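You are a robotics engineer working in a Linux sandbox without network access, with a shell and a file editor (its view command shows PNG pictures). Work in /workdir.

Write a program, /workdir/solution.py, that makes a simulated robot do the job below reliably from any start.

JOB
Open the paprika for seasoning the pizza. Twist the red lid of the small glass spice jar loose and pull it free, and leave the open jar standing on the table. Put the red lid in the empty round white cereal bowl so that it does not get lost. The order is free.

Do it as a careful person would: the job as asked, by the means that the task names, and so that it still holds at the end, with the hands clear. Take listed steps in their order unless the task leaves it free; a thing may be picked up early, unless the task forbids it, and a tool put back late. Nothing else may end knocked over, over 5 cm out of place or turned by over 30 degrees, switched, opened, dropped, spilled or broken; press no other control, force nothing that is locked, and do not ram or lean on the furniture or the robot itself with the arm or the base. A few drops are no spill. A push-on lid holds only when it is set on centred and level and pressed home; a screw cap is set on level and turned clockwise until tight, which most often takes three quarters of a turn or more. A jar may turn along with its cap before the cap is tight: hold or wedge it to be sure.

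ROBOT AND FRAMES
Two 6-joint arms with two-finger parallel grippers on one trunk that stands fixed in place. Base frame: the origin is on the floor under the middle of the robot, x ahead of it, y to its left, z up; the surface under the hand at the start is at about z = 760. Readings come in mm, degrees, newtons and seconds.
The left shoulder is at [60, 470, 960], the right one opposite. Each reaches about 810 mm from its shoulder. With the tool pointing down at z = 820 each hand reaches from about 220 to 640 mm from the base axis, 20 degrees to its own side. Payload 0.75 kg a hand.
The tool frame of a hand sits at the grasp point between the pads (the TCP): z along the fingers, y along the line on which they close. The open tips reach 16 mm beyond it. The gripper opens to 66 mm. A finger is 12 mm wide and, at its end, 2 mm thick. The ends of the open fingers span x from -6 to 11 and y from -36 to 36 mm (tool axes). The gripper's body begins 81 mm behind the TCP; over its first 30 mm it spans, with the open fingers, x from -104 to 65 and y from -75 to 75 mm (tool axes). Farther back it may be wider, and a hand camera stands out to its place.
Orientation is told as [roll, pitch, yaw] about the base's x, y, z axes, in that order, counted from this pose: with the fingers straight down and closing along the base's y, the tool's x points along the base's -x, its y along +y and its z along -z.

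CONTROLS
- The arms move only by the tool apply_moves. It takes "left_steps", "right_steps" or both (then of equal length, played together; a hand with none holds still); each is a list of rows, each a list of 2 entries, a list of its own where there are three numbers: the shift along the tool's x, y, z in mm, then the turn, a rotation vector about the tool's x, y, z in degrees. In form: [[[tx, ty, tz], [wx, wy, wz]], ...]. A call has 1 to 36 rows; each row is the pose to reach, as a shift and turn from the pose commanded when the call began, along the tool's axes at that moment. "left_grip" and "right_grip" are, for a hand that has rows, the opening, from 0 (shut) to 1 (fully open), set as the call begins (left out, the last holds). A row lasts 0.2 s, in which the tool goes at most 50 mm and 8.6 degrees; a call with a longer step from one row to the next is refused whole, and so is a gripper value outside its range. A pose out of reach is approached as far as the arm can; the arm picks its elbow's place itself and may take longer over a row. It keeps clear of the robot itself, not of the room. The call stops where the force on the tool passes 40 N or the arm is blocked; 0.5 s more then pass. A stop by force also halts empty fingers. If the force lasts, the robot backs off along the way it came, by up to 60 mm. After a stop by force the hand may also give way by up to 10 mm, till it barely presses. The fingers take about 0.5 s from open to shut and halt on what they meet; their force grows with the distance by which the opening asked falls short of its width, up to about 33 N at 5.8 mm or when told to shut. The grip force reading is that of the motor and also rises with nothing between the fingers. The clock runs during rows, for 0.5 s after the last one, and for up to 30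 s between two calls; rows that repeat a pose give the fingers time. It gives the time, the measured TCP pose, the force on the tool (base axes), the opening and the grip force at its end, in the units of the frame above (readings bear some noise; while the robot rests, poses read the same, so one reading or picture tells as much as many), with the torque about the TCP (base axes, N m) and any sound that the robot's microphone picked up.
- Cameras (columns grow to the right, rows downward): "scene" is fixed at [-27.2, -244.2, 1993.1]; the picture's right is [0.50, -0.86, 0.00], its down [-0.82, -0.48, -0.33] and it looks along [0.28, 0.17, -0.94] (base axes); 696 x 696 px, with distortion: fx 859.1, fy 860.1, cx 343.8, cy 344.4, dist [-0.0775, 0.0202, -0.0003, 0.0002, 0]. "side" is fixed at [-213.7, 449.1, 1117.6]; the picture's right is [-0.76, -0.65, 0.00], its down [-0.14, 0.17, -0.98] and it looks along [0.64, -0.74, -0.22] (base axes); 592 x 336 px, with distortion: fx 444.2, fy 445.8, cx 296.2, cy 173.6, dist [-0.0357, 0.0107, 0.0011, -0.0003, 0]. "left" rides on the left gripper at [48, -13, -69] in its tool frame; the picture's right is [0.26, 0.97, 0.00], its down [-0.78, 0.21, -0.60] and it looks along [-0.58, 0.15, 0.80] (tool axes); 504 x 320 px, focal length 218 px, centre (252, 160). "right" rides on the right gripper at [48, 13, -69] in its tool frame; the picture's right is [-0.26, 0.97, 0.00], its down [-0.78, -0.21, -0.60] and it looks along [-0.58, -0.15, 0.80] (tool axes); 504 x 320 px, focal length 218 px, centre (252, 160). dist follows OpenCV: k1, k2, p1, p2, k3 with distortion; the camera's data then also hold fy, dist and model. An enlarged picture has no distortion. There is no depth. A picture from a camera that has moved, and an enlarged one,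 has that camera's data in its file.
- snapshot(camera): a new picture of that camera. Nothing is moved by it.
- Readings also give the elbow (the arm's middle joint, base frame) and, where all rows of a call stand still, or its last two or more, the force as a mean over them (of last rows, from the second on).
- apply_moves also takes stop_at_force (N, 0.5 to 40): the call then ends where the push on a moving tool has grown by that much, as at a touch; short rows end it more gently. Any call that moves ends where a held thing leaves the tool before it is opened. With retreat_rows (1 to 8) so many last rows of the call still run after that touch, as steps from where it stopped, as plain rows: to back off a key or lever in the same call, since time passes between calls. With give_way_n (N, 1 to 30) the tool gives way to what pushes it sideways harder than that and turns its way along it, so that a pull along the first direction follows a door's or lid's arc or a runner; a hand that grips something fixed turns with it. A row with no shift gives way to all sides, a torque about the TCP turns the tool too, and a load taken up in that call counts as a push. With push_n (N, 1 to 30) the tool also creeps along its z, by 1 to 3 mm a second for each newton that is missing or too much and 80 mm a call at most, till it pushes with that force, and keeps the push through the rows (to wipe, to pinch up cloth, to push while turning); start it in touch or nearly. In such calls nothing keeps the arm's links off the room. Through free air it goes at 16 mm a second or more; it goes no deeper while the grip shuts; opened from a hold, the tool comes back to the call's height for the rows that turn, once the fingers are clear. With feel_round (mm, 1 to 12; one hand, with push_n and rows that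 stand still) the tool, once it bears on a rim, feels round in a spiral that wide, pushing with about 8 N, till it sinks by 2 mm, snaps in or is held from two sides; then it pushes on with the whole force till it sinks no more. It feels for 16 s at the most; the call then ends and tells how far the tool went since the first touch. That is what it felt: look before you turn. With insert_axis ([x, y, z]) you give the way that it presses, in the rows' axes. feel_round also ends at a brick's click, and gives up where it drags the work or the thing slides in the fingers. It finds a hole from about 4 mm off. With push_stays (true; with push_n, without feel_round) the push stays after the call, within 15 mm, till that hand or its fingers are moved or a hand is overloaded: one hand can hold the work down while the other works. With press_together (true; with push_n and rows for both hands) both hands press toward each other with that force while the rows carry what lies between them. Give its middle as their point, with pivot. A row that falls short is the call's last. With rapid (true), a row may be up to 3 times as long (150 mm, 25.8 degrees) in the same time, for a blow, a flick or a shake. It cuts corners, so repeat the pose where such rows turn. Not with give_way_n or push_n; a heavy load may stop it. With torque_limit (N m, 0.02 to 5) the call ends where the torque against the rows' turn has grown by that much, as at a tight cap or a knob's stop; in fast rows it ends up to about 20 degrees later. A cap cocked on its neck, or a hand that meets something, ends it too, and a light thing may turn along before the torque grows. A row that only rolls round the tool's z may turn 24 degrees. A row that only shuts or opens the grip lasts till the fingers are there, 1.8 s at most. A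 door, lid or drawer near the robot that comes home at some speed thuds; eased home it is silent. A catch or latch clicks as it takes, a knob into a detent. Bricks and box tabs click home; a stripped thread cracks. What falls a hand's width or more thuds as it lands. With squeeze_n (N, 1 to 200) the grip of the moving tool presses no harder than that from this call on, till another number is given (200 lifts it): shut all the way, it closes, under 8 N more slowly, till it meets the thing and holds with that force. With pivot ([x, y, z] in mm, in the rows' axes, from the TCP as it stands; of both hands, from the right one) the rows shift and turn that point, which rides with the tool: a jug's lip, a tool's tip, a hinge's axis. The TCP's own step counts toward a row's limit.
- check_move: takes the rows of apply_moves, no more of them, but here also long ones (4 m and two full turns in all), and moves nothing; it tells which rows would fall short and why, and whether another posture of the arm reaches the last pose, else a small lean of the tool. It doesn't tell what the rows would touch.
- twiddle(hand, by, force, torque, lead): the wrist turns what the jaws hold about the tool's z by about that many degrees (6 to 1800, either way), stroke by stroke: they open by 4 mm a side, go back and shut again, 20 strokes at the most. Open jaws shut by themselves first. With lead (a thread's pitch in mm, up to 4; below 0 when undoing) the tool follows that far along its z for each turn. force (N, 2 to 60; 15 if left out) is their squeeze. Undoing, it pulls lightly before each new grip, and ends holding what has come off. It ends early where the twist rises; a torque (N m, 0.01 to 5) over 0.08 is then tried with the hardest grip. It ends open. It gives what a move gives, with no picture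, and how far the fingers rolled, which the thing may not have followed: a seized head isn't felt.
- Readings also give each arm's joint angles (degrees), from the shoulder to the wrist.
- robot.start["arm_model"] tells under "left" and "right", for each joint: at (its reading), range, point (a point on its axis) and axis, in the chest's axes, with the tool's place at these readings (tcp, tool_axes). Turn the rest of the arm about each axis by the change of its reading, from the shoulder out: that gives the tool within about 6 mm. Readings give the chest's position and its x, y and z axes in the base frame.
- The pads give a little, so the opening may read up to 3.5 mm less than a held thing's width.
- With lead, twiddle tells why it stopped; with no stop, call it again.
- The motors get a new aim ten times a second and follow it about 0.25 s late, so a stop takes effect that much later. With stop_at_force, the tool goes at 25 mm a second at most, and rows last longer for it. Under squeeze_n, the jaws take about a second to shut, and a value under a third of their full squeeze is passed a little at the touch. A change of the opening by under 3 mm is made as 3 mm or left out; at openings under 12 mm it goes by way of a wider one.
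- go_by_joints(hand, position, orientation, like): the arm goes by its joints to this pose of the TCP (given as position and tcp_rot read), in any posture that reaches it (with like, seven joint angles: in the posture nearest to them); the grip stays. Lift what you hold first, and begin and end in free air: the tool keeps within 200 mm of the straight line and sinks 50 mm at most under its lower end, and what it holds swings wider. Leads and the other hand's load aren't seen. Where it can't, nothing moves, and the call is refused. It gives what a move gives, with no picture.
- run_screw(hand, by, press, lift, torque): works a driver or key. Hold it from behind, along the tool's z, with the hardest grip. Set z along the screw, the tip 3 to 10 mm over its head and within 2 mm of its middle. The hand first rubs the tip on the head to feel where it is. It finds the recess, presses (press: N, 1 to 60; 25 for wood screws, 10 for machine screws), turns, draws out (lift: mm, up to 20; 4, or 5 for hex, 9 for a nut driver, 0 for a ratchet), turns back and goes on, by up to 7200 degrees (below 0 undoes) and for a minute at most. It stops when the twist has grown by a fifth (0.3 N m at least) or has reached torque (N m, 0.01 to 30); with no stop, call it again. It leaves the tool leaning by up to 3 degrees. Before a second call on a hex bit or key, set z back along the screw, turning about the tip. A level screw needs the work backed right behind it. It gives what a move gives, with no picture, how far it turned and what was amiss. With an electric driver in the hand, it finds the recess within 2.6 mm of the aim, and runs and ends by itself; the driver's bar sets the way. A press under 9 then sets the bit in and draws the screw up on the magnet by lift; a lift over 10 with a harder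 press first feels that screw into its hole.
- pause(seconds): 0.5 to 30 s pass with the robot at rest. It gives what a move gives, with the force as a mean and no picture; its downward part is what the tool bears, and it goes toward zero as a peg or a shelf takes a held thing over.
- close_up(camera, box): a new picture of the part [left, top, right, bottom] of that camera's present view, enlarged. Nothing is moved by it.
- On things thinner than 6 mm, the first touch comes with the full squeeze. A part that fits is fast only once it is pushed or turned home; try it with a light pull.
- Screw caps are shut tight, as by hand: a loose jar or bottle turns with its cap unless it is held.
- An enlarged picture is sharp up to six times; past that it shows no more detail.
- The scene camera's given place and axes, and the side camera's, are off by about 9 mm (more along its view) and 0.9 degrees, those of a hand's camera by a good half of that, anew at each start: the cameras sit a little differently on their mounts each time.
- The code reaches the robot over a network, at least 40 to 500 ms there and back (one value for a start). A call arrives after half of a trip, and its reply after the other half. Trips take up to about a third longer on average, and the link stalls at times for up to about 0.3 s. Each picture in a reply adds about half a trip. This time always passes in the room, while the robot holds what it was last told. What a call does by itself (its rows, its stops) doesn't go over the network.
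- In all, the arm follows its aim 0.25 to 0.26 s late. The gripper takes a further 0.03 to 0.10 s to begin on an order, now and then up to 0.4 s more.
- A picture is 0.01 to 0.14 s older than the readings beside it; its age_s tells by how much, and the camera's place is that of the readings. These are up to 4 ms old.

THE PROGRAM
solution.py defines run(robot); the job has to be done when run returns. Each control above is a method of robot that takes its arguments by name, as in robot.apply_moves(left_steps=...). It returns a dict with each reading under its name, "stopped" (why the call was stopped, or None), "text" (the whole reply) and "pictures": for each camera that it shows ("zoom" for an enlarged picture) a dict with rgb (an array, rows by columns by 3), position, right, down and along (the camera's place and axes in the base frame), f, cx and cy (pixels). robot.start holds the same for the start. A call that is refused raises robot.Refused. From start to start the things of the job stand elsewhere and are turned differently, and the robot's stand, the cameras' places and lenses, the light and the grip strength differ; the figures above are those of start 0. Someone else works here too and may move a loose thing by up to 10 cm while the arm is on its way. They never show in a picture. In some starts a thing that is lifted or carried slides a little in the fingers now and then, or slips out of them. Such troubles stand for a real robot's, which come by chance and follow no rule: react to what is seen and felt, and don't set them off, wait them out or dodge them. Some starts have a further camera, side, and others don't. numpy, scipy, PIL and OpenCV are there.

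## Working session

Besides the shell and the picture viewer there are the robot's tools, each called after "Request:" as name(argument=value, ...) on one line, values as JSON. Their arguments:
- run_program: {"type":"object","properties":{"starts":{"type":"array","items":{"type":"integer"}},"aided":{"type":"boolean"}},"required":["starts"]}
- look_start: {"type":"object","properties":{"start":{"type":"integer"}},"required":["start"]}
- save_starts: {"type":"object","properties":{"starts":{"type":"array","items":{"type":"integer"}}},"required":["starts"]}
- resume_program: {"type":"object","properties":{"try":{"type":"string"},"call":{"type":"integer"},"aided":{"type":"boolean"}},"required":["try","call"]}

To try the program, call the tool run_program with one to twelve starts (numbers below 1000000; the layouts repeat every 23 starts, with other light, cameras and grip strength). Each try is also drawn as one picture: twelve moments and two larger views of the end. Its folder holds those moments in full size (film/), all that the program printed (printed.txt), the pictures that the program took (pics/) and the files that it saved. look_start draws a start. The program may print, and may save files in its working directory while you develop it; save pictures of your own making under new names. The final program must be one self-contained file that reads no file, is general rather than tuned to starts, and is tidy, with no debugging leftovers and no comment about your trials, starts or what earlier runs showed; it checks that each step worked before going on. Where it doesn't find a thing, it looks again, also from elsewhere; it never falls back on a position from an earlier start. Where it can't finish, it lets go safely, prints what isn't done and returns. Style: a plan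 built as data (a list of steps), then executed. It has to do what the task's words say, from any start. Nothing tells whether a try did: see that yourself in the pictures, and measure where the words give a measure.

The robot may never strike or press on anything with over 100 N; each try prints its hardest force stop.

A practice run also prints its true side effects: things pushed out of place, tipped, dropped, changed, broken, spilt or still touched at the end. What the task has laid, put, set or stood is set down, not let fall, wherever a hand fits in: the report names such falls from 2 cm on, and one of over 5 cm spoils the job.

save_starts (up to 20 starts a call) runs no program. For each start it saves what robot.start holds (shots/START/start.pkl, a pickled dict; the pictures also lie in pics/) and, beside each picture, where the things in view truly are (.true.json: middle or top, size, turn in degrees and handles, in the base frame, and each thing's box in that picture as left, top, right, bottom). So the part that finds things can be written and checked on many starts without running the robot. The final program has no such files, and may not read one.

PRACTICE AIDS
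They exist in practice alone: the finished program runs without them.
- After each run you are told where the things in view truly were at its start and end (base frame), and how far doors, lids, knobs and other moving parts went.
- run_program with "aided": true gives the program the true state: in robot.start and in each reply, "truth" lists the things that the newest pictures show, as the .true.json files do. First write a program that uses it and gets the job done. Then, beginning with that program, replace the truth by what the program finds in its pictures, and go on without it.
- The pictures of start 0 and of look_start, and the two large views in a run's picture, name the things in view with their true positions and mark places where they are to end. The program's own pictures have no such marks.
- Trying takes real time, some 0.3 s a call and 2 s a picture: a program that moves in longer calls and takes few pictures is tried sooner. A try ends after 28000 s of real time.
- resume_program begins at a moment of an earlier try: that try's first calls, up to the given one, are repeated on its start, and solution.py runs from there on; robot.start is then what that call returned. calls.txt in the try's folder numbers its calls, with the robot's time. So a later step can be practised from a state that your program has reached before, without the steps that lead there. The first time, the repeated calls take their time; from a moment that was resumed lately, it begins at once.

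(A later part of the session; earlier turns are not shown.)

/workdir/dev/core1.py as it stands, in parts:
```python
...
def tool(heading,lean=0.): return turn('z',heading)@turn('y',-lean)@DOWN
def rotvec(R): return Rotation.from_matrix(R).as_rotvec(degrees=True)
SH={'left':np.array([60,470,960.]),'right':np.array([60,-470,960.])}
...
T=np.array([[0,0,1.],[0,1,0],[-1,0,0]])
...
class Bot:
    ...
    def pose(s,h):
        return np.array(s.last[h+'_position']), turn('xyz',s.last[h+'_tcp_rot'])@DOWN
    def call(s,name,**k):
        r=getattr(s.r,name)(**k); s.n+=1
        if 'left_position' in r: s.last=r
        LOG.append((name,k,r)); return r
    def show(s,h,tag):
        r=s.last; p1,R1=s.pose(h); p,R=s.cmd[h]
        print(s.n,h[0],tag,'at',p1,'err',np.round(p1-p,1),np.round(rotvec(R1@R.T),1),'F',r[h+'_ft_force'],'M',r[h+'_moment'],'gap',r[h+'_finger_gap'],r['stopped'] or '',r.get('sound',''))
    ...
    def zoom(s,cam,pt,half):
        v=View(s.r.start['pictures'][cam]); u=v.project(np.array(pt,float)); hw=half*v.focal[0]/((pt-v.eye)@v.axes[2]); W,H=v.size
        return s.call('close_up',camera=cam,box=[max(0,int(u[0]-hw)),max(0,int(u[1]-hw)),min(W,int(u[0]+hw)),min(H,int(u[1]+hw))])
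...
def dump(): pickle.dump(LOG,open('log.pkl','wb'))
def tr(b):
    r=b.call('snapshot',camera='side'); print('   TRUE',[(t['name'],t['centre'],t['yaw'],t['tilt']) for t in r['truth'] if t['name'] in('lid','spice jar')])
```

```bash
cd /workdir; grep -n "TRUE\|twist\|grasp call" runs/006_start1/printed.txt | cut -c1-170; head -30 runs/006_start1/printed.txt | cut -c1-170; ls runs/006_start1/pics | head -60
```

```text
14:   TRUE [('spice jar', [340.0, 49.0, 810.0], -136.0, 0), ('lid', [340.0, 49.0, 855.0], -136.0, 0)]
22:grasp call 29
24:32 r twist at [344.9  49.8 864.4] err [ 3.4 -0.5  4.9] [ 0.1 -1.5  0. ] F [-14.0, -16.1, 3.1] M [0.43, -0.61, -0.4] gap 37.8  
26:   TRUE [('spice jar', [341.0, 48.0, 810.0], -135.0, 1), ('lid', [341.0, 48.0, 855.0], -80.0, 1)]
31:   TRUE [('spice jar', [341.0, 47.0, 810.0], -136.0, 0), ('lid', [341.0, 47.0, 855.0], -80.0, 0)]
35:grasp call 43
37:45 r twist at [346.5  48.2 863.6] err [ 3.9 -1.4  2.6] [ 0.2 -1.7  0.5] F [-14.2, -16.4, 0.1] M [0.54, -0.81, -0.43] gap 38.1  
39:   TRUE [('spice jar', [342.0, 47.0, 810.0], -135.0, 1), ('lid', [342.0, 48.0, 856.0], -24.0, 1)]
44:   TRUE [('spice jar', [341.0, 47.0, 810.0], -136.0, 0), ('lid', [341.0, 47.0, 856.0], -24.0, 0)]
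48:grasp call 55
50:57 r twist at [345.8  49.2 865.5] err [ 4.  -0.3  4.3] [ 0.4 -1.5  0.2] F [-13.3, -15.4, 1.9] M [0.56, -0.67, -0.42] gap 38.1  
52:   TRUE [('spice jar', [342.0, 47.0, 810.0], -135.0, 1), ('lid', [342.0, 47.0, 856.0], 32.0, 1)]
57:   TRUE [('spice jar', [341.0, 47.0, 810.0], -136.0, 0), ('lid', [341.0, 47.0, 856.0], 32.0, 0)]
61:grasp call 67
63:69 r twist at [345.2  49.3 865.1] err [ 1.9 -0.2  2.4] [ 0.3 -1.1  0.6] F [-13.8, -16.0, 1.1] M [0.55, -0.69, -0.42] gap 37.8  
65:   TRUE [('spice jar', [341.0, 47.0, 810.0], -135.0, 1), ('lid', [342.0, 47.0, 857.0], 88.0, 1)]
70:   TRUE [('spice jar', [341.0, 47.0, 810.0], -136.0, 0), ('lid', [341.0, 47.0, 857.0], 88.0, 0)]
74:grasp call 79
76:81 r twist at [344.4  49.8 866.1] err [ 2.3 -1.3  2.8] [-0.1 -0.5  0. ] F [-15.2, -19.4, 2.5] M [0.24, -0.22, -0.27] gap 37.5  
78:   TRUE [('spice jar', [341.0, 47.0, 810.0], -136.0, 0), ('lid', [341.0, 48.0, 858.0], 145.0, 2)]
83:   TRUE [('spice jar', [341.0, 47.0, 810.0], -136.0, 0), ('lid', [341.0, 47.0, 858.0], 146.0, 0)]
87:grasp call 91
89:93 r twist at [344.3  49.7 867. ] err [ 2.4 -1.2  3.1] [-0.2 -0.6 -0.4] F [-15.1, -18.3, 2.6] M [0.21, -0.24, -0.32] gap 37.8  
91:   TRUE [('spice jar', [341.0, 47.0, 810.0], -136.0, 1), ('lid', [341.0, 48.0, 858.0], -158.0, 3)]
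96:   TRUE [('spice jar', [341.0, 47.0, 810.0], -136.0, 1), ('lid', [341.0, 48.0, 858.0], -158.0, 1)]
100:grasp call 103
102:105 r twist at [343.3  49.7 865.5] err [ 1.9 -1.6  0.8] [-0.3 -0.6 -0.1] F [-14.2, -16.1, 2.2] M [0.09, -0.39, -0.24] gap 37.8  
104:   TRUE [('spice jar', [340.0, 47.0, 810.0], -136.0, 1), ('lid', [340.0, 48.0, 859.0], -103.0, 2)]
109:   TRUE [('spice jar', [341.0, 47.0, 810.0], -136.0, 1), ('lid', [340.0, 48.0, 858.0], -102.0, 1)]
113:grasp call 115
115:117 r twist at [342.7  49.5 866.4] err [ 1.9 -0.3  2.5] [-0.  -0.4 -0.3] F [-12.5, -14.7, 2.3] M [0.17, -0.13, -0.21] gap 38.1  
117:   TRUE [('spice jar', [340.0, 47.0, 810.0], -136.0, 1), ('lid', [340.0, 47.0, 858.0], -46.0, 2)]
122:   TRUE [('spice jar', [340.0, 47.0, 810.0], -136.0, 0), ('lid', [340.0, 47.0, 858.0], -46.0, 0)]
126:grasp call 127
128:129 r twist at [342.6  48.4 865.8] err [ 2.1 -0.1  3. ] [ 0.1 -0.7 -0.4] F [-12.6, -14.3, 1.5] M [0.23, -0.27, -0.34] gap 38.1  
130:   TRUE [('spice jar', [340.0, 46.0, 810.0], -136.0, 1), ('lid', [339.0, 46.0, 858.0], 11.0, 2)]
135:   TRUE [('spice jar', [340.0, 46.0, 810.0], -136.0, 0), ('lid', [340.0, 46.0, 858.0], 11.0, 0)]
1 r go at [ 380.4 -249.2 1004. ] err [0.4 0.8 4. ] [ 0.3 -0.6  0.2] F [-3.5, -1.6, 2.2] M [0.0, -0.09, -0.02] gap 66.0  
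2 l go at [381.3 248.2 992. ] err [ 1.3 -1.8 -8. ] [0.  1.3 0.3] F [14.5, -10.6, 3.1] M [0.32, 0.24, 0.01] gap 66.0  
cal left (array([-4.7,  1.8,  8.8]), array([-0.4, -0.1,  0.7]), np.float64(1.0))
cal right (array([ 3.4, -3.8, -2. ]), array([ 0. , -0. , -0.5]), np.float64(0.9833333333333333))
7 l joints at [315.5 107.9 928.9] err [  1.3   1.1 -14.7] [1.9 1.2 0.2] F [8.8, -10.1, -7.2] M [0.28, 0.06, 0.21] gap 66.0  
   q [ 46.   3.   0. 137. -42. -30.  29.] [46.3, 4.9, 0.0, 136.2, -42.9, -29.0, 29.1]
   lid left [351.5  49.4 856.3] [-5.6  1.3] 0.6 0.69 tcp [314.9 107.7 928.8]
10 l go at [327.5 101.8 872. ] err [-3.7  2.  -4.6] [ 0.9  0.6 -0.1] F [-6.2, 5.1, 6.6] M [0.41, 0.1, -0.01] gap 66.0  
   lid left [355.5  48.1 857. ] [-2.6  1.4] 0.98 0.91 tcp [327.8 101.6 872.2]
13 l go at [332.7  97.1 823.9] err [-4.1  2.8 -4.4] [ 1.   0.7 -0. ] F [-6.6, 6.4, 8.1] M [0.37, 0.12, -0.04] gap 66.0  
14 l go at [349.2  70.2 815.7] err [-1.9  3.8 -4.3] [ 0.7  0.4 -0.1] F [-6.7, 8.3, 7.2] M [-0.3, -0.14, -0.07] gap 66.0  
15 l go at [353.6  50.9 807. ] err [-2.8  4.1 -3.6] [ 0.7  0.3 -0.1] F [-5.9, 9.1, 6.8] M [-0.28, -0.12, -0.15] gap 66.0  
18 l grip at [353.6  50.3 806.1] err [-2.8  3.5 -4.5] [ 0.8  0.5 -0.1] F [-6.7, 7.2, 7.0] M [-0.33, -0.03, -0.03] gap 39.0  
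   TRUE [('spice jar', [340.0, 49.0, 810.0], -136.0, 0), ('lid', [340.0, 49.0, 855.0], -136.0, 0)]
20 r go at [316.4   4.  948.7] err [ 0.9 -5.   1.1] [-0.6 -0.2  0. ] F [-5.9, -14.8, 0.2] M [-0.34, 0.27, -0.04] gap 66.0  
   lid right [339.9  56.4 857.7] [6.2 0.8] 0.92 0.98 tcp [316.5   4.4 949. ]
23 r go at [331.   33.6 891.3] err [ 0.8 -6.1  0.6] [-0.7 -0.2 -0.1] F [-7.2, -15.1, 2.5] M [-0.37, 0.23, -0.06] gap 66.0  
   lid right [340.9  51.9 857.4] [3.6 2.3] 0.94 0.98 tcp [331.   34.2 891.2]
26 r go at [336.1  45.4 872.9] err [ 0.8 -3.6 -0.5] [-0.6 -0.2 -0.1] F [-7.3, -16.0, 3.3] M [-0.41, 0.26, -0.06] gap 66.0  
   lid right [341.   50.5 857.5] [3.1 0.5] 0.92 0.96 tcp [336.2  45.8 873.2]
29 r go at [339.1  47.7 865.3] err [ 0.6 -3.2  3.8] [-0.2 -0.4  0. ] F [-9.1, -15.9, 6.6] M [-0.43, 0.23, 0.06] gap 65.7  
grasp call 29
31 r grip at [339.4  48.2 863.3] err [ 0.9 -2.7  1.8] [-0.6 -0.6 -0. ] F [-8.7, -19.4, 3.4] M [0.41, 0.08, 0.18] gap 37.8  
32 r twist at [344.9  49.8 864.4] err [ 3.4 -0.5  4.9] [ 0.1 -1.5  0. ] F [-14.0, -16.1, 3.1] M [0.43, -0.61, -0.4] gap 37.8  
32 l hold at [354.9  49.1 806.1] err [-1.5  2.3 -4.5] [0.4 1.1 0.4] F [-1.9, 2.2, 5.6] M [-0.03, 0.23, 0.04] gap 39.0  
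   TRUE [('spice jar', [341.0, 48.0, 810.0], -135.0, 1), ('lid', [341.0, 48.0, 855.0], -80.0, 1)]
35 r grip at [343.8  49.7 861.7] err [ 2.3 -0.6  2.2] [-0.1 -1.  -0. ] F [-5.5, -8.4, 2.7] M [0.06, -0.36, -0.21] gap 65.7  
36 r up at [344.6  34.8 889.7] err [ -3.2  -1.2 -21.9] [-1.7  0.8  0.2] F [3.7, 6.8, -7.6] M [0.26, -0.21, -0.31] gap 65.7  
37 r back at [331.1  30.  902. ] err [  1.3  -1.  -17.3] [-1.7  0.9 -0.1] F [10.7, 19.1, -4.0] M [-0.36, 0.26, -0.03] gap 65.7  
38 r go at [333.4  38.4 888.4] err [ 1.3 -0.9  3.6] [-0.  -0.2 -0.1] F [-1.1, -5.2, 5.2] M [-0.38, 0.26, -0.11] gap 65.7  
000_left.json
000_left.png
000_right.json
000_right.png
000_scene.json
000_scene.png
000_side.json
000_side.png
005_left.json
005_left.png
007_right.json
007_right.png
011_left.json
011_left.png
014_left.json
014_left.png
020_left.json
020_left.png
023_side.json
023_side.png
026_right.json
026_right.png
030_right.json
030_right.png
033_right.json
033_right.png
036_zoom.json
036_zoom.png
040_side.json
040_side.png
041_zoom.json
041_zoom.png
047_side.json
047_side.png
050_right.json
050_right.png
056_side.json
056_side.png
062_side.json
062_side.png
065_right.json
065_right.png
071_side.json
071_side.png
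077_side.json
077_side.png
080_right.json
080_right.png
086_side.json
086_side.png
092_side.json
092_side.png
095_right.json
095_right.png
100_side.json
100_side.png
106_side.json
106_side.png
110_right.json
110_right.png
```

View /workdir/runs/006_start1/film.png

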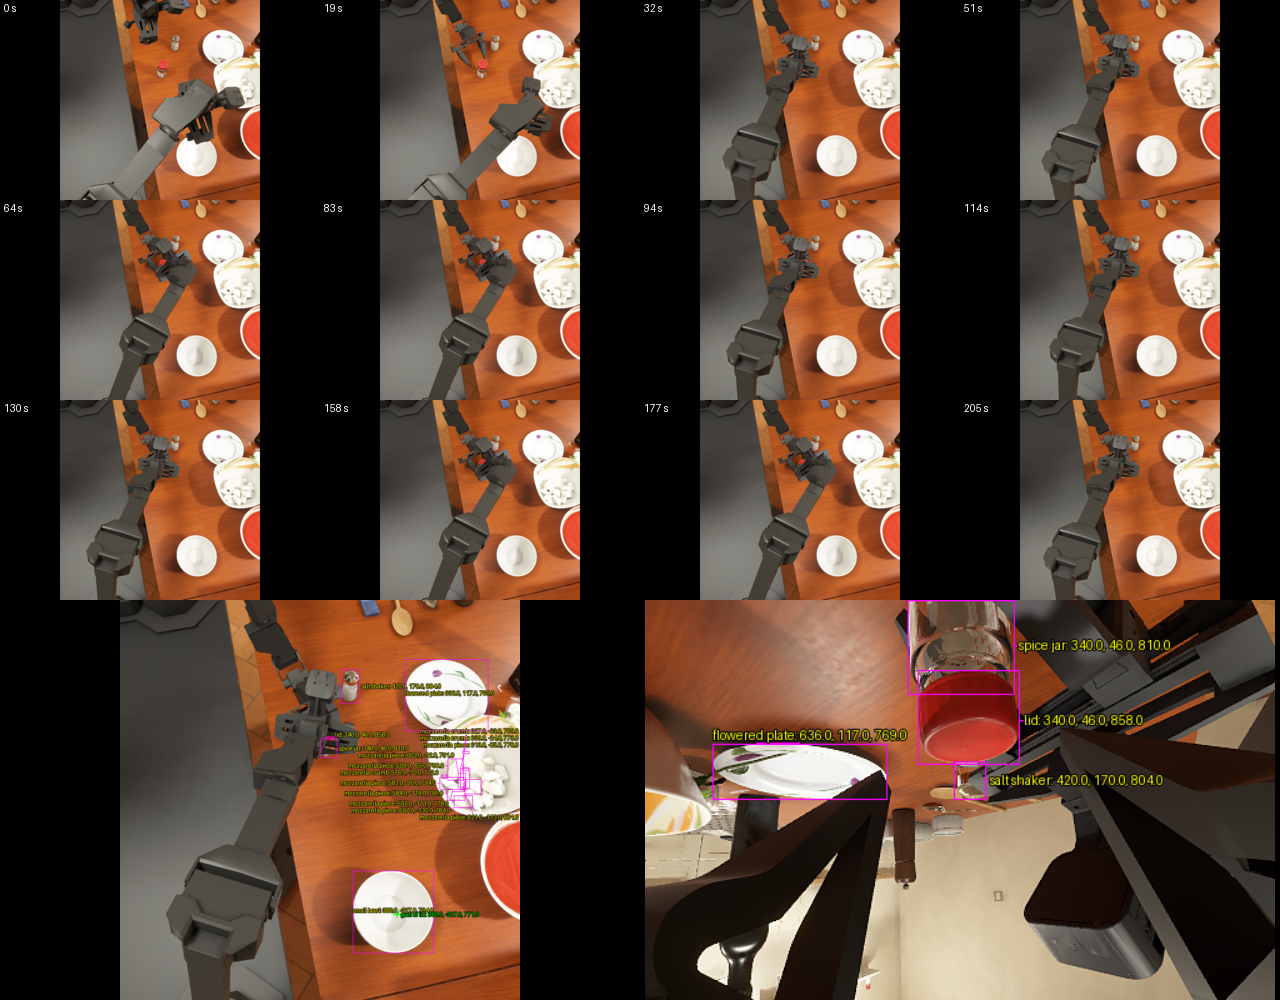

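```bash
cd /workdir; cat > dev/e5.py <<'E'
def run(robot):
    b=Bot(robot)
    p,R=b.pose('right')
    def rise(dz,n):
        rows=[[(R.T@[0,0,dz*i/n]).tolist(),[0,0,0]] for i in range(1,n+1)]
        b.call('apply_moves',right_steps=rows+rows[-1:]*2); b.show('right',f'rise {dz}'); b.show('left','hold'); tr(b)
    try:
        b.show('right','start'); b.show('left','start')
        for k in range(5): rise(8,4)
        b.call('snapshot',camera='right')
        b.zoom('side',np.array([340,48,850.]),110) if 'side' in robot.start['pictures'] else 0
        rise(-40,8)
    finally:
        dump()
E
cat dev/core1.py dev/e5.py > solution.py; cat runs/006_start1/calls.txt | sed -n '55,60p;79,83p'
```

```text
55 76.7 s apply_moves
56 78.6 s apply_moves
57 82.5 s apply_moves
58 82.7 s snapshot
59 84.7 s apply_moves
60 86.0 s apply_moves
79 114.3 s apply_moves
80 116.2 s apply_moves
81 120.1 s apply_moves
82 120.3 s snapshot
83 122.3 s apply_moves
```

Request:
resume_program(try="006_start1", call=57, aided=true)

```text
start 1: the program ran to its end; ended at 97 s after 13 calls; force stops 0; side effects: spice jar is still touched; spice jar/cap is still touched; picture: runs/007_start1/film.png
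truly, at the start (base frame, mm): spice jar middle [338.0, 48.0, 810.0], turned -137.0 degrees; lid middle [338.0, 48.0, 854.0], turned -137.0 degrees; small bowl middle [388.0, -327.0, 794.0], turned 1.0 degrees; salt shaker middle [420.0, 170.0, 804.0], turned -90.0 degrees; mozzarella piece middle [584.0, -119.0, 795.0], turned -87.0 degrees; mozzarella piece middle [582.0, -95.0, 794.0], turned -80.0 degrees; mozzarella piece middle [614.0, -142.0, 805.0], turned -89.0 degrees; mozzarella piece middle [597.0, -135.0, 784.0], turned -98.0 degrees; mozzarella piece middle [621.0, -113.0, 801.0], turned -56.0 degrees; mozzarella piece middle [638.0, -148.0, 798.0], turned -91.0 degrees; mozzarella crumb middle [576.0, -70.0, 772.0], turned -82.0 degrees; mozzarella piece middle [599.0, -65.0, 790.0], turned -100.0 degrees; square bowl middle [634.0, -85.0, 804.0], turned -90.0 degrees
truly, at the end (base frame, mm): spice jar middle [341.0, 47.0, 810.0], turned -136.0 degrees; lid middle [341.0, 46.0, 856.0], turned 32.0 degrees; small bowl middle [388.0, -327.0, 794.0], turned 1.0 degrees; salt shaker middle [420.0, 170.0, 804.0], turned -90.0 degrees; mozzarella crumb middle [576.0, -70.0, 772.0], turned -82.0 degrees; mozzarella piece middle [582.0, -95.0, 794.0], turned -80.0 degrees; mozzarella piece middle [599.0, -65.0, 790.0], turned -100.0 degrees; mozzarella piece middle [584.0, -119.0, 795.0], turned -87.0 degrees; mozzarella piece middle [603.0, -92.0, 791.0], turned -92.0 degrees; mozzarella piece middle [597.0, -111.0, 778.0], turned -88.0 degrees; mozzarella piece middle [613.0, -85.0, 778.0], turned -104.0 degrees; mozzarella crumb middle [639.0, -24.0, 773.0], turned -75.0 degrees; mozzarella crumb middle [627.0, -63.0, 769.0], turned -88.0 degrees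; flowered plate middle [636.0, 117.0, 769.0], turned -90.0 degrees; mozzarella piece middle [597.0, -135.0, 784.0], turned -98.0 degrees; mozzarella piece middle [621.0, -113.0, 801.0], turned -56.0 degrees
0 r start at [345.5  49.3 865.6] err [0. 0. 0.] [0. 0. 0.] F [-13.4, -15.2, 2.4] M [0.55, -0.67, -0.44] gap 38.1  
0 l start at [355.3  48.8 806.3] err [0. 0. 0.] [0. 0. 0.] F [1.1, 0.6, 3.9] M [-0.11, 0.28, 0.06] gap 39.0  
1 r rise 8 at [343.6  48.4 865.8] err [-1.9 -0.9  0.2] [-0.6  0.1  0.5] F [-13.0, -13.8, -2.0] M [0.68, -0.72, -0.36] gap 38.1  
1 l hold at [353.6  47.4 806.5] err [-1.7 -1.4  0.2] [-0.1  0.2 -0.2] F [-1.1, -2.0, 3.3] M [-0.08, 0.42, 0.12] gap 39.0  
   TRUE [('spice jar', [340.0, 46.0, 810.0], -135.0, 1), ('lid', [341.0, 46.0, 857.0], 33.0, 1)]
3 r rise 8 at [342.3  47.6 866.6] err [-3.2 -1.7  1. ] [-1.3  0.5  0.7] F [-11.5, -13.1, -6.0] M [0.67, -0.67, -0.37] gap 38.1  
3 l hold at [352.4  46.2 806.8] err [-2.9 -2.6  0.5] [-0.3  0.1 -0.4] F [-1.5, -2.0, 4.1] M [-0.07, 0.37, 0.12] gap 39.0  
   TRUE [('spice jar', [339.0, 45.0, 811.0], -135.0, 1), ('lid', [339.0, 45.0, 857.0], 33.0, 1)]
5 r rise 8 at [341.5  46.9 867.1] err [-4.  -2.4  1.5] [-1.8  0.9  0.6] F [-8.0, -7.3, -10.2] M [0.69, -0.72, -0.37] gap 38.1  
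5 l hold at [351.4  45.4 807.3] err [-3.9 -3.4  1. ] [-0.4  0.1 -0.7] F [-1.7, -2.9, 3.7] M [0.08, 0.45, 0.13] gap 39.0  
   TRUE [('spice jar', [338.0, 44.0, 811.0], -136.0, 1), ('lid', [338.0, 45.0, 857.0], 32.0, 1)]
7 r rise 8 at [340.7  46.2 868.8] err [-4.8 -3.1  3.2] [-2.4  1.3  0.6] F [-11.2, -9.8, -13.1] M [0.65, -0.61, -0.37] gap 38.1  
7 l hold at [350.9  43.8 808.7] err [-4.4 -5.   2.4] [-0.6 -0.1 -0.8] F [-1.7, -3.0, 5.0] M [0.28, 0.42, 0.15] gap 39.0  
   TRUE [('spice jar', [337.0, 43.0, 813.0], -136.0, 1), ('lid', [338.0, 43.0, 859.0], 32.0, 1)]
9 r rise 8 at [340.3  45.4 871. ] err [-5.2 -3.9  5.4] [-3.   1.7  0.7] F [-7.0, -3.9, -16.2] M [0.68, -0.61, -0.36] gap 38.1  
9 l hold at [350.8  42.8 810.5] err [-4.5 -6.   4.2] [-0.8 -0.4 -0.9] F [-1.8, -4.6, 5.7] M [0.23, 0.36, 0.19] gap 39.0  
   TRUE [('spice jar', [337.0, 42.0, 814.0], -136.0, 1), ('lid', [337.0, 42.0, 861.0], 32.0, 1)]
12 r rise -40 at [344.4  48.6 866.6] err [-1.1 -0.7  1. ] [-0.7  1.  -0.2] F [3.7, 1.5, 6.7] M [-0.55, 0.31, 0.39] gap 38.1  
12 l hold at [355.   48.5 805.9] err [-0.3 -0.3 -0.4] [ 0.6 -1.1 -0.8] F [0.4, -0.5, 3.4] M [0.16, -0.08, -0.03] gap 39.0  
   TRUE [('spice jar', [341.0, 47.0, 810.0], -136.0, 1), ('lid', [341.0, 46.0, 857.0], 32.0, 1)]
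```

Request:
resume_program(try="006_start1", call=81, aided=true)

```text
start 1: the program ran to its end; ended at 135 s after 13 calls; force stops 0; side effects: spice jar is still touched; spice jar/cap is still touched; picture: runs/008_start1/film.png
truly, at the start (base frame, mm): spice jar middle [338.0, 48.0, 810.0], turned -137.0 degrees; lid middle [338.0, 48.0, 854.0], turned -137.0 degrees; small bowl middle [388.0, -327.0, 794.0], turned 1.0 degrees; salt shaker middle [420.0, 170.0, 804.0], turned -90.0 degrees; mozzarella piece middle [584.0, -119.0, 795.0], turned -87.0 degrees; mozzarella piece middle [582.0, -95.0, 794.0], turned -80.0 degrees; mozzarella piece middle [614.0, -142.0, 805.0], turned -89.0 degrees; mozzarella piece middle [597.0, -135.0, 784.0], turned -98.0 degrees; mozzarella piece middle [621.0, -113.0, 801.0], turned -56.0 degrees; mozzarella piece middle [638.0, -148.0, 798.0], turned -91.0 degrees; mozzarella crumb middle [576.0, -70.0, 772.0], turned -82.0 degrees; mozzarella piece middle [599.0, -65.0, 790.0], turned -100.0 degrees; square bowl middle [634.0, -85.0, 804.0], turned -90.0 degrees
truly, at the end (base frame, mm): spice jar middle [341.0, 48.0, 810.0], turned -135.0 degrees; lid middle [341.0, 51.0, 870.0], turned 144.0 degrees; small bowl middle [388.0, -327.0, 794.0], turned 1.0 degrees; salt shaker middle [420.0, 170.0, 804.0], turned -90.0 degrees; mozzarella crumb middle [576.0, -70.0, 772.0], turned -82.0 degrees; mozzarella piece middle [582.0, -95.0, 794.0], turned -80.0 degrees; mozzarella piece middle [599.0, -65.0, 790.0], turned -100.0 degrees; mozzarella piece middle [584.0, -119.0, 795.0], turned -87.0 degrees; mozzarella piece middle [603.0, -92.0, 791.0], turned -92.0 degrees; mozzarella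 piece middle [597.0, -111.0, 778.0], turned -88.0 degrees; mozzarella piece middle [613.0, -85.0, 778.0], turned -104.0 degrees; mozzarella crumb middle [639.0, -24.0, 773.0], turned -75.0 degrees; flowered plate middle [636.0, 117.0, 769.0], turned -90.0 degrees; mozzarella crumb middle [627.0, -63.0, 769.0], turned -88.0 degrees; mozzarella piece middle [597.0, -135.0, 784.0], turned -98.0 degrees; mozzarella piece middle [621.0, -113.0, 801.0], turned -56.0 degrees
0 r start at [344.2  49.7 866.1] err [0. 0. 0.] [0. 0. 0.] F [-15.4, -18.5, 2.4] M [0.24, -0.25, -0.3] gap 37.5  
0 l start at [354.8  48.6 806.1] err [0. 0. 0.] [0. 0. 0.] F [1.0, 1.2, 3.8] M [-0.03, 0.04, -0.07] gap 39.0  
1 r rise 8 at [343.9  49.2 866.6] err [-0.3 -0.5  0.5] [-0.5  0.3 -0. ] F [-5.0, -5.5, -0.7] M [0.27, -0.21, -0.28] gap 37.5  
1 l hold at [354.7  48.5 806.1] err [-0.1 -0.1  0. ] [ 0.  -0.1 -0.1] F [-0.4, -0.1, 5.1] M [0.37, 0.1, 0.15] gap 39.0  
   TRUE [('spice jar', [341.0, 47.0, 810.0], -136.0, 0), ('lid', [340.0, 47.0, 858.0], 145.0, 2)]
3 r rise 8 at [342.9  48.6 868.5] err [-1.3 -1.1  2.4] [-1.1  0.9 -0.1] F [-10.2, -11.2, -4.4] M [0.24, -0.22, -0.28] gap 37.5  
3 l hold at [353.8  48.2 805.9] err [-1.  -0.4 -0.2] [-0.  -0.2 -0.3] F [-0.6, 0.0, 5.5] M [0.13, 0.04, -0.05] gap 39.0  
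   TRUE [('spice jar', [340.0, 46.0, 810.0], -136.0, 1), ('lid', [340.0, 46.0, 860.0], 144.0, 3)]
5 r rise 8 at [342.6  48.2 870. ] err [-1.6 -1.5  3.9] [-1.4  1.1 -0.1] F [0.2, 0.6, -5.1] M [0.28, -0.24, -0.33] gap 37.5  
5 l hold at [353.8  48.2 805.9] err [-1.  -0.4 -0.2] [-0.1 -0.1 -0.3] F [-1.8, -0.1, 4.5] M [0.28, 0.07, 0.02] gap 39.0  
   TRUE [('spice jar', [340.0, 46.0, 810.0], -136.0, 1), ('lid', [339.0, 46.0, 862.0], 144.0, 4)]
7 r rise 8 at [342.1  47.7 873.7] err [-2.1 -2.   7.6] [-1.8  1.6 -0. ] F [-0.1, 1.9, -6.7] M [0.1, -0.38, -0.22] gap 37.2  
7 l hold at [353.7  48.1 805.9] err [-1.1 -0.5 -0.2] [-0.  -0.2 -0.3] F [-1.7, 0.7, 4.5] M [0.14, 0.0, -0.02] gap 39.0  
   TRUE [('spice jar', [340.0, 46.0, 810.0], -136.0, 1), ('lid', [339.0, 45.0, 864.0], 144.0, 1)]
9 r rise 8 at [342.   47.5 878.3] err [-2.2 -2.2 12.2] [-2.   1.7 -0.1] F [1.2, 1.4, -9.6] M [0.29, -0.24, -0.29] gap 37.2  
9 l hold at [353.7  48.  805.9] err [-1.1 -0.6 -0.2] [-0.  -0.2 -0.3] F [-1.5, -1.2, 4.3] M [0.19, 0.05, 0.02] gap 39.0  
   TRUE [('spice jar', [340.0, 46.0, 810.0], -136.0, 1), ('lid', [339.0, 45.0, 868.0], 144.0, 1)]
12 r rise -40 at [345.9  53.3 879.4] err [ 1.7  3.6 13.3] [ 1.1  0.4 -0.5] F [9.9, 7.5, 15.0] M [-0.62, 0.49, 0.45] gap 37.2  
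12 l hold at [354.9  48.7 805.8] err [ 0.1  0.1 -0.3] [-0.4  0.6  0.1] F [-0.7, 2.4, 6.0] M [0.41, 0.34, -0.05] gap 39.0  
   TRUE [('spice jar', [341.0, 48.0, 810.0], -135.0, 1), ('lid', [341.0, 51.0, 870.0], 144.0, 3)]
```

```bash
cd /workdir; cat > dev/e6.py <<'E'
def both(b,poses):
    k={}; n=1
    for h,(p,R) in poses.items():
        p0,R0=b.cmd[h]; n=max(n,math.ceil(np.linalg.norm(np.array(p)-p0)/30),math.ceil(np.linalg.norm(rotvec(R0.T@R))/7))
    for h,(p,R) in poses.items():
        p=np.array(p,float); p0,R0=b.cmd[h]; d=R0.T@(p-p0); rv=rotvec(R0.T@R)
        rows=[[(d*i/n).tolist(),(rv*i/n).tolist()] for i in range(1,n+1)]
        k[h+'_steps']=rows+rows[-1:]*3; b.cmd[h]=(p,R)
    r=b.call('apply_moves',**k)
    for h in poses:
        b.show(h,'both')
        if r['stopped']: b.cmd[h]=b.pose(h)
def run(robot):
    b=Bot(robot)
    J=np.array([t for p in [robot.start] for t in p['truth'] if t['name']=='lid'][0]['centre'])
    def snap(*cs):
        for c in cs:
            if c in robot.start['pictures']: b.call('snapshot',camera=c)
    def view(h,T,dh,lean,D):
        az=math.degrees(math.atan2(*(T-SH[h])[1::-1])); R=tool(az+dh,lean); return T-R[:,2]*D,R
    home={'left':([290,360,1010],tool(-45,10)),'right':([290,-380,1010],tool(45,10))}
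    try:
        both(b,home); snap('scene','side','left','right')
        T=J+[0,50,0]
        both(b,{'left':view('left',T,-35,15,170)}); snap('left')
        both(b,{'left':view('left',J+[-60,30,0],40,15,170)}); snap('left')
        both(b,{'left':home['left']})
        both(b,{'right':view('right',J+[-30,-70,0],0,25,190)}); snap('right','scene')
    finally:
        dump()
E
cat dev/core1.py dev/e6.py > solution.py
```

```text
(no output)
```

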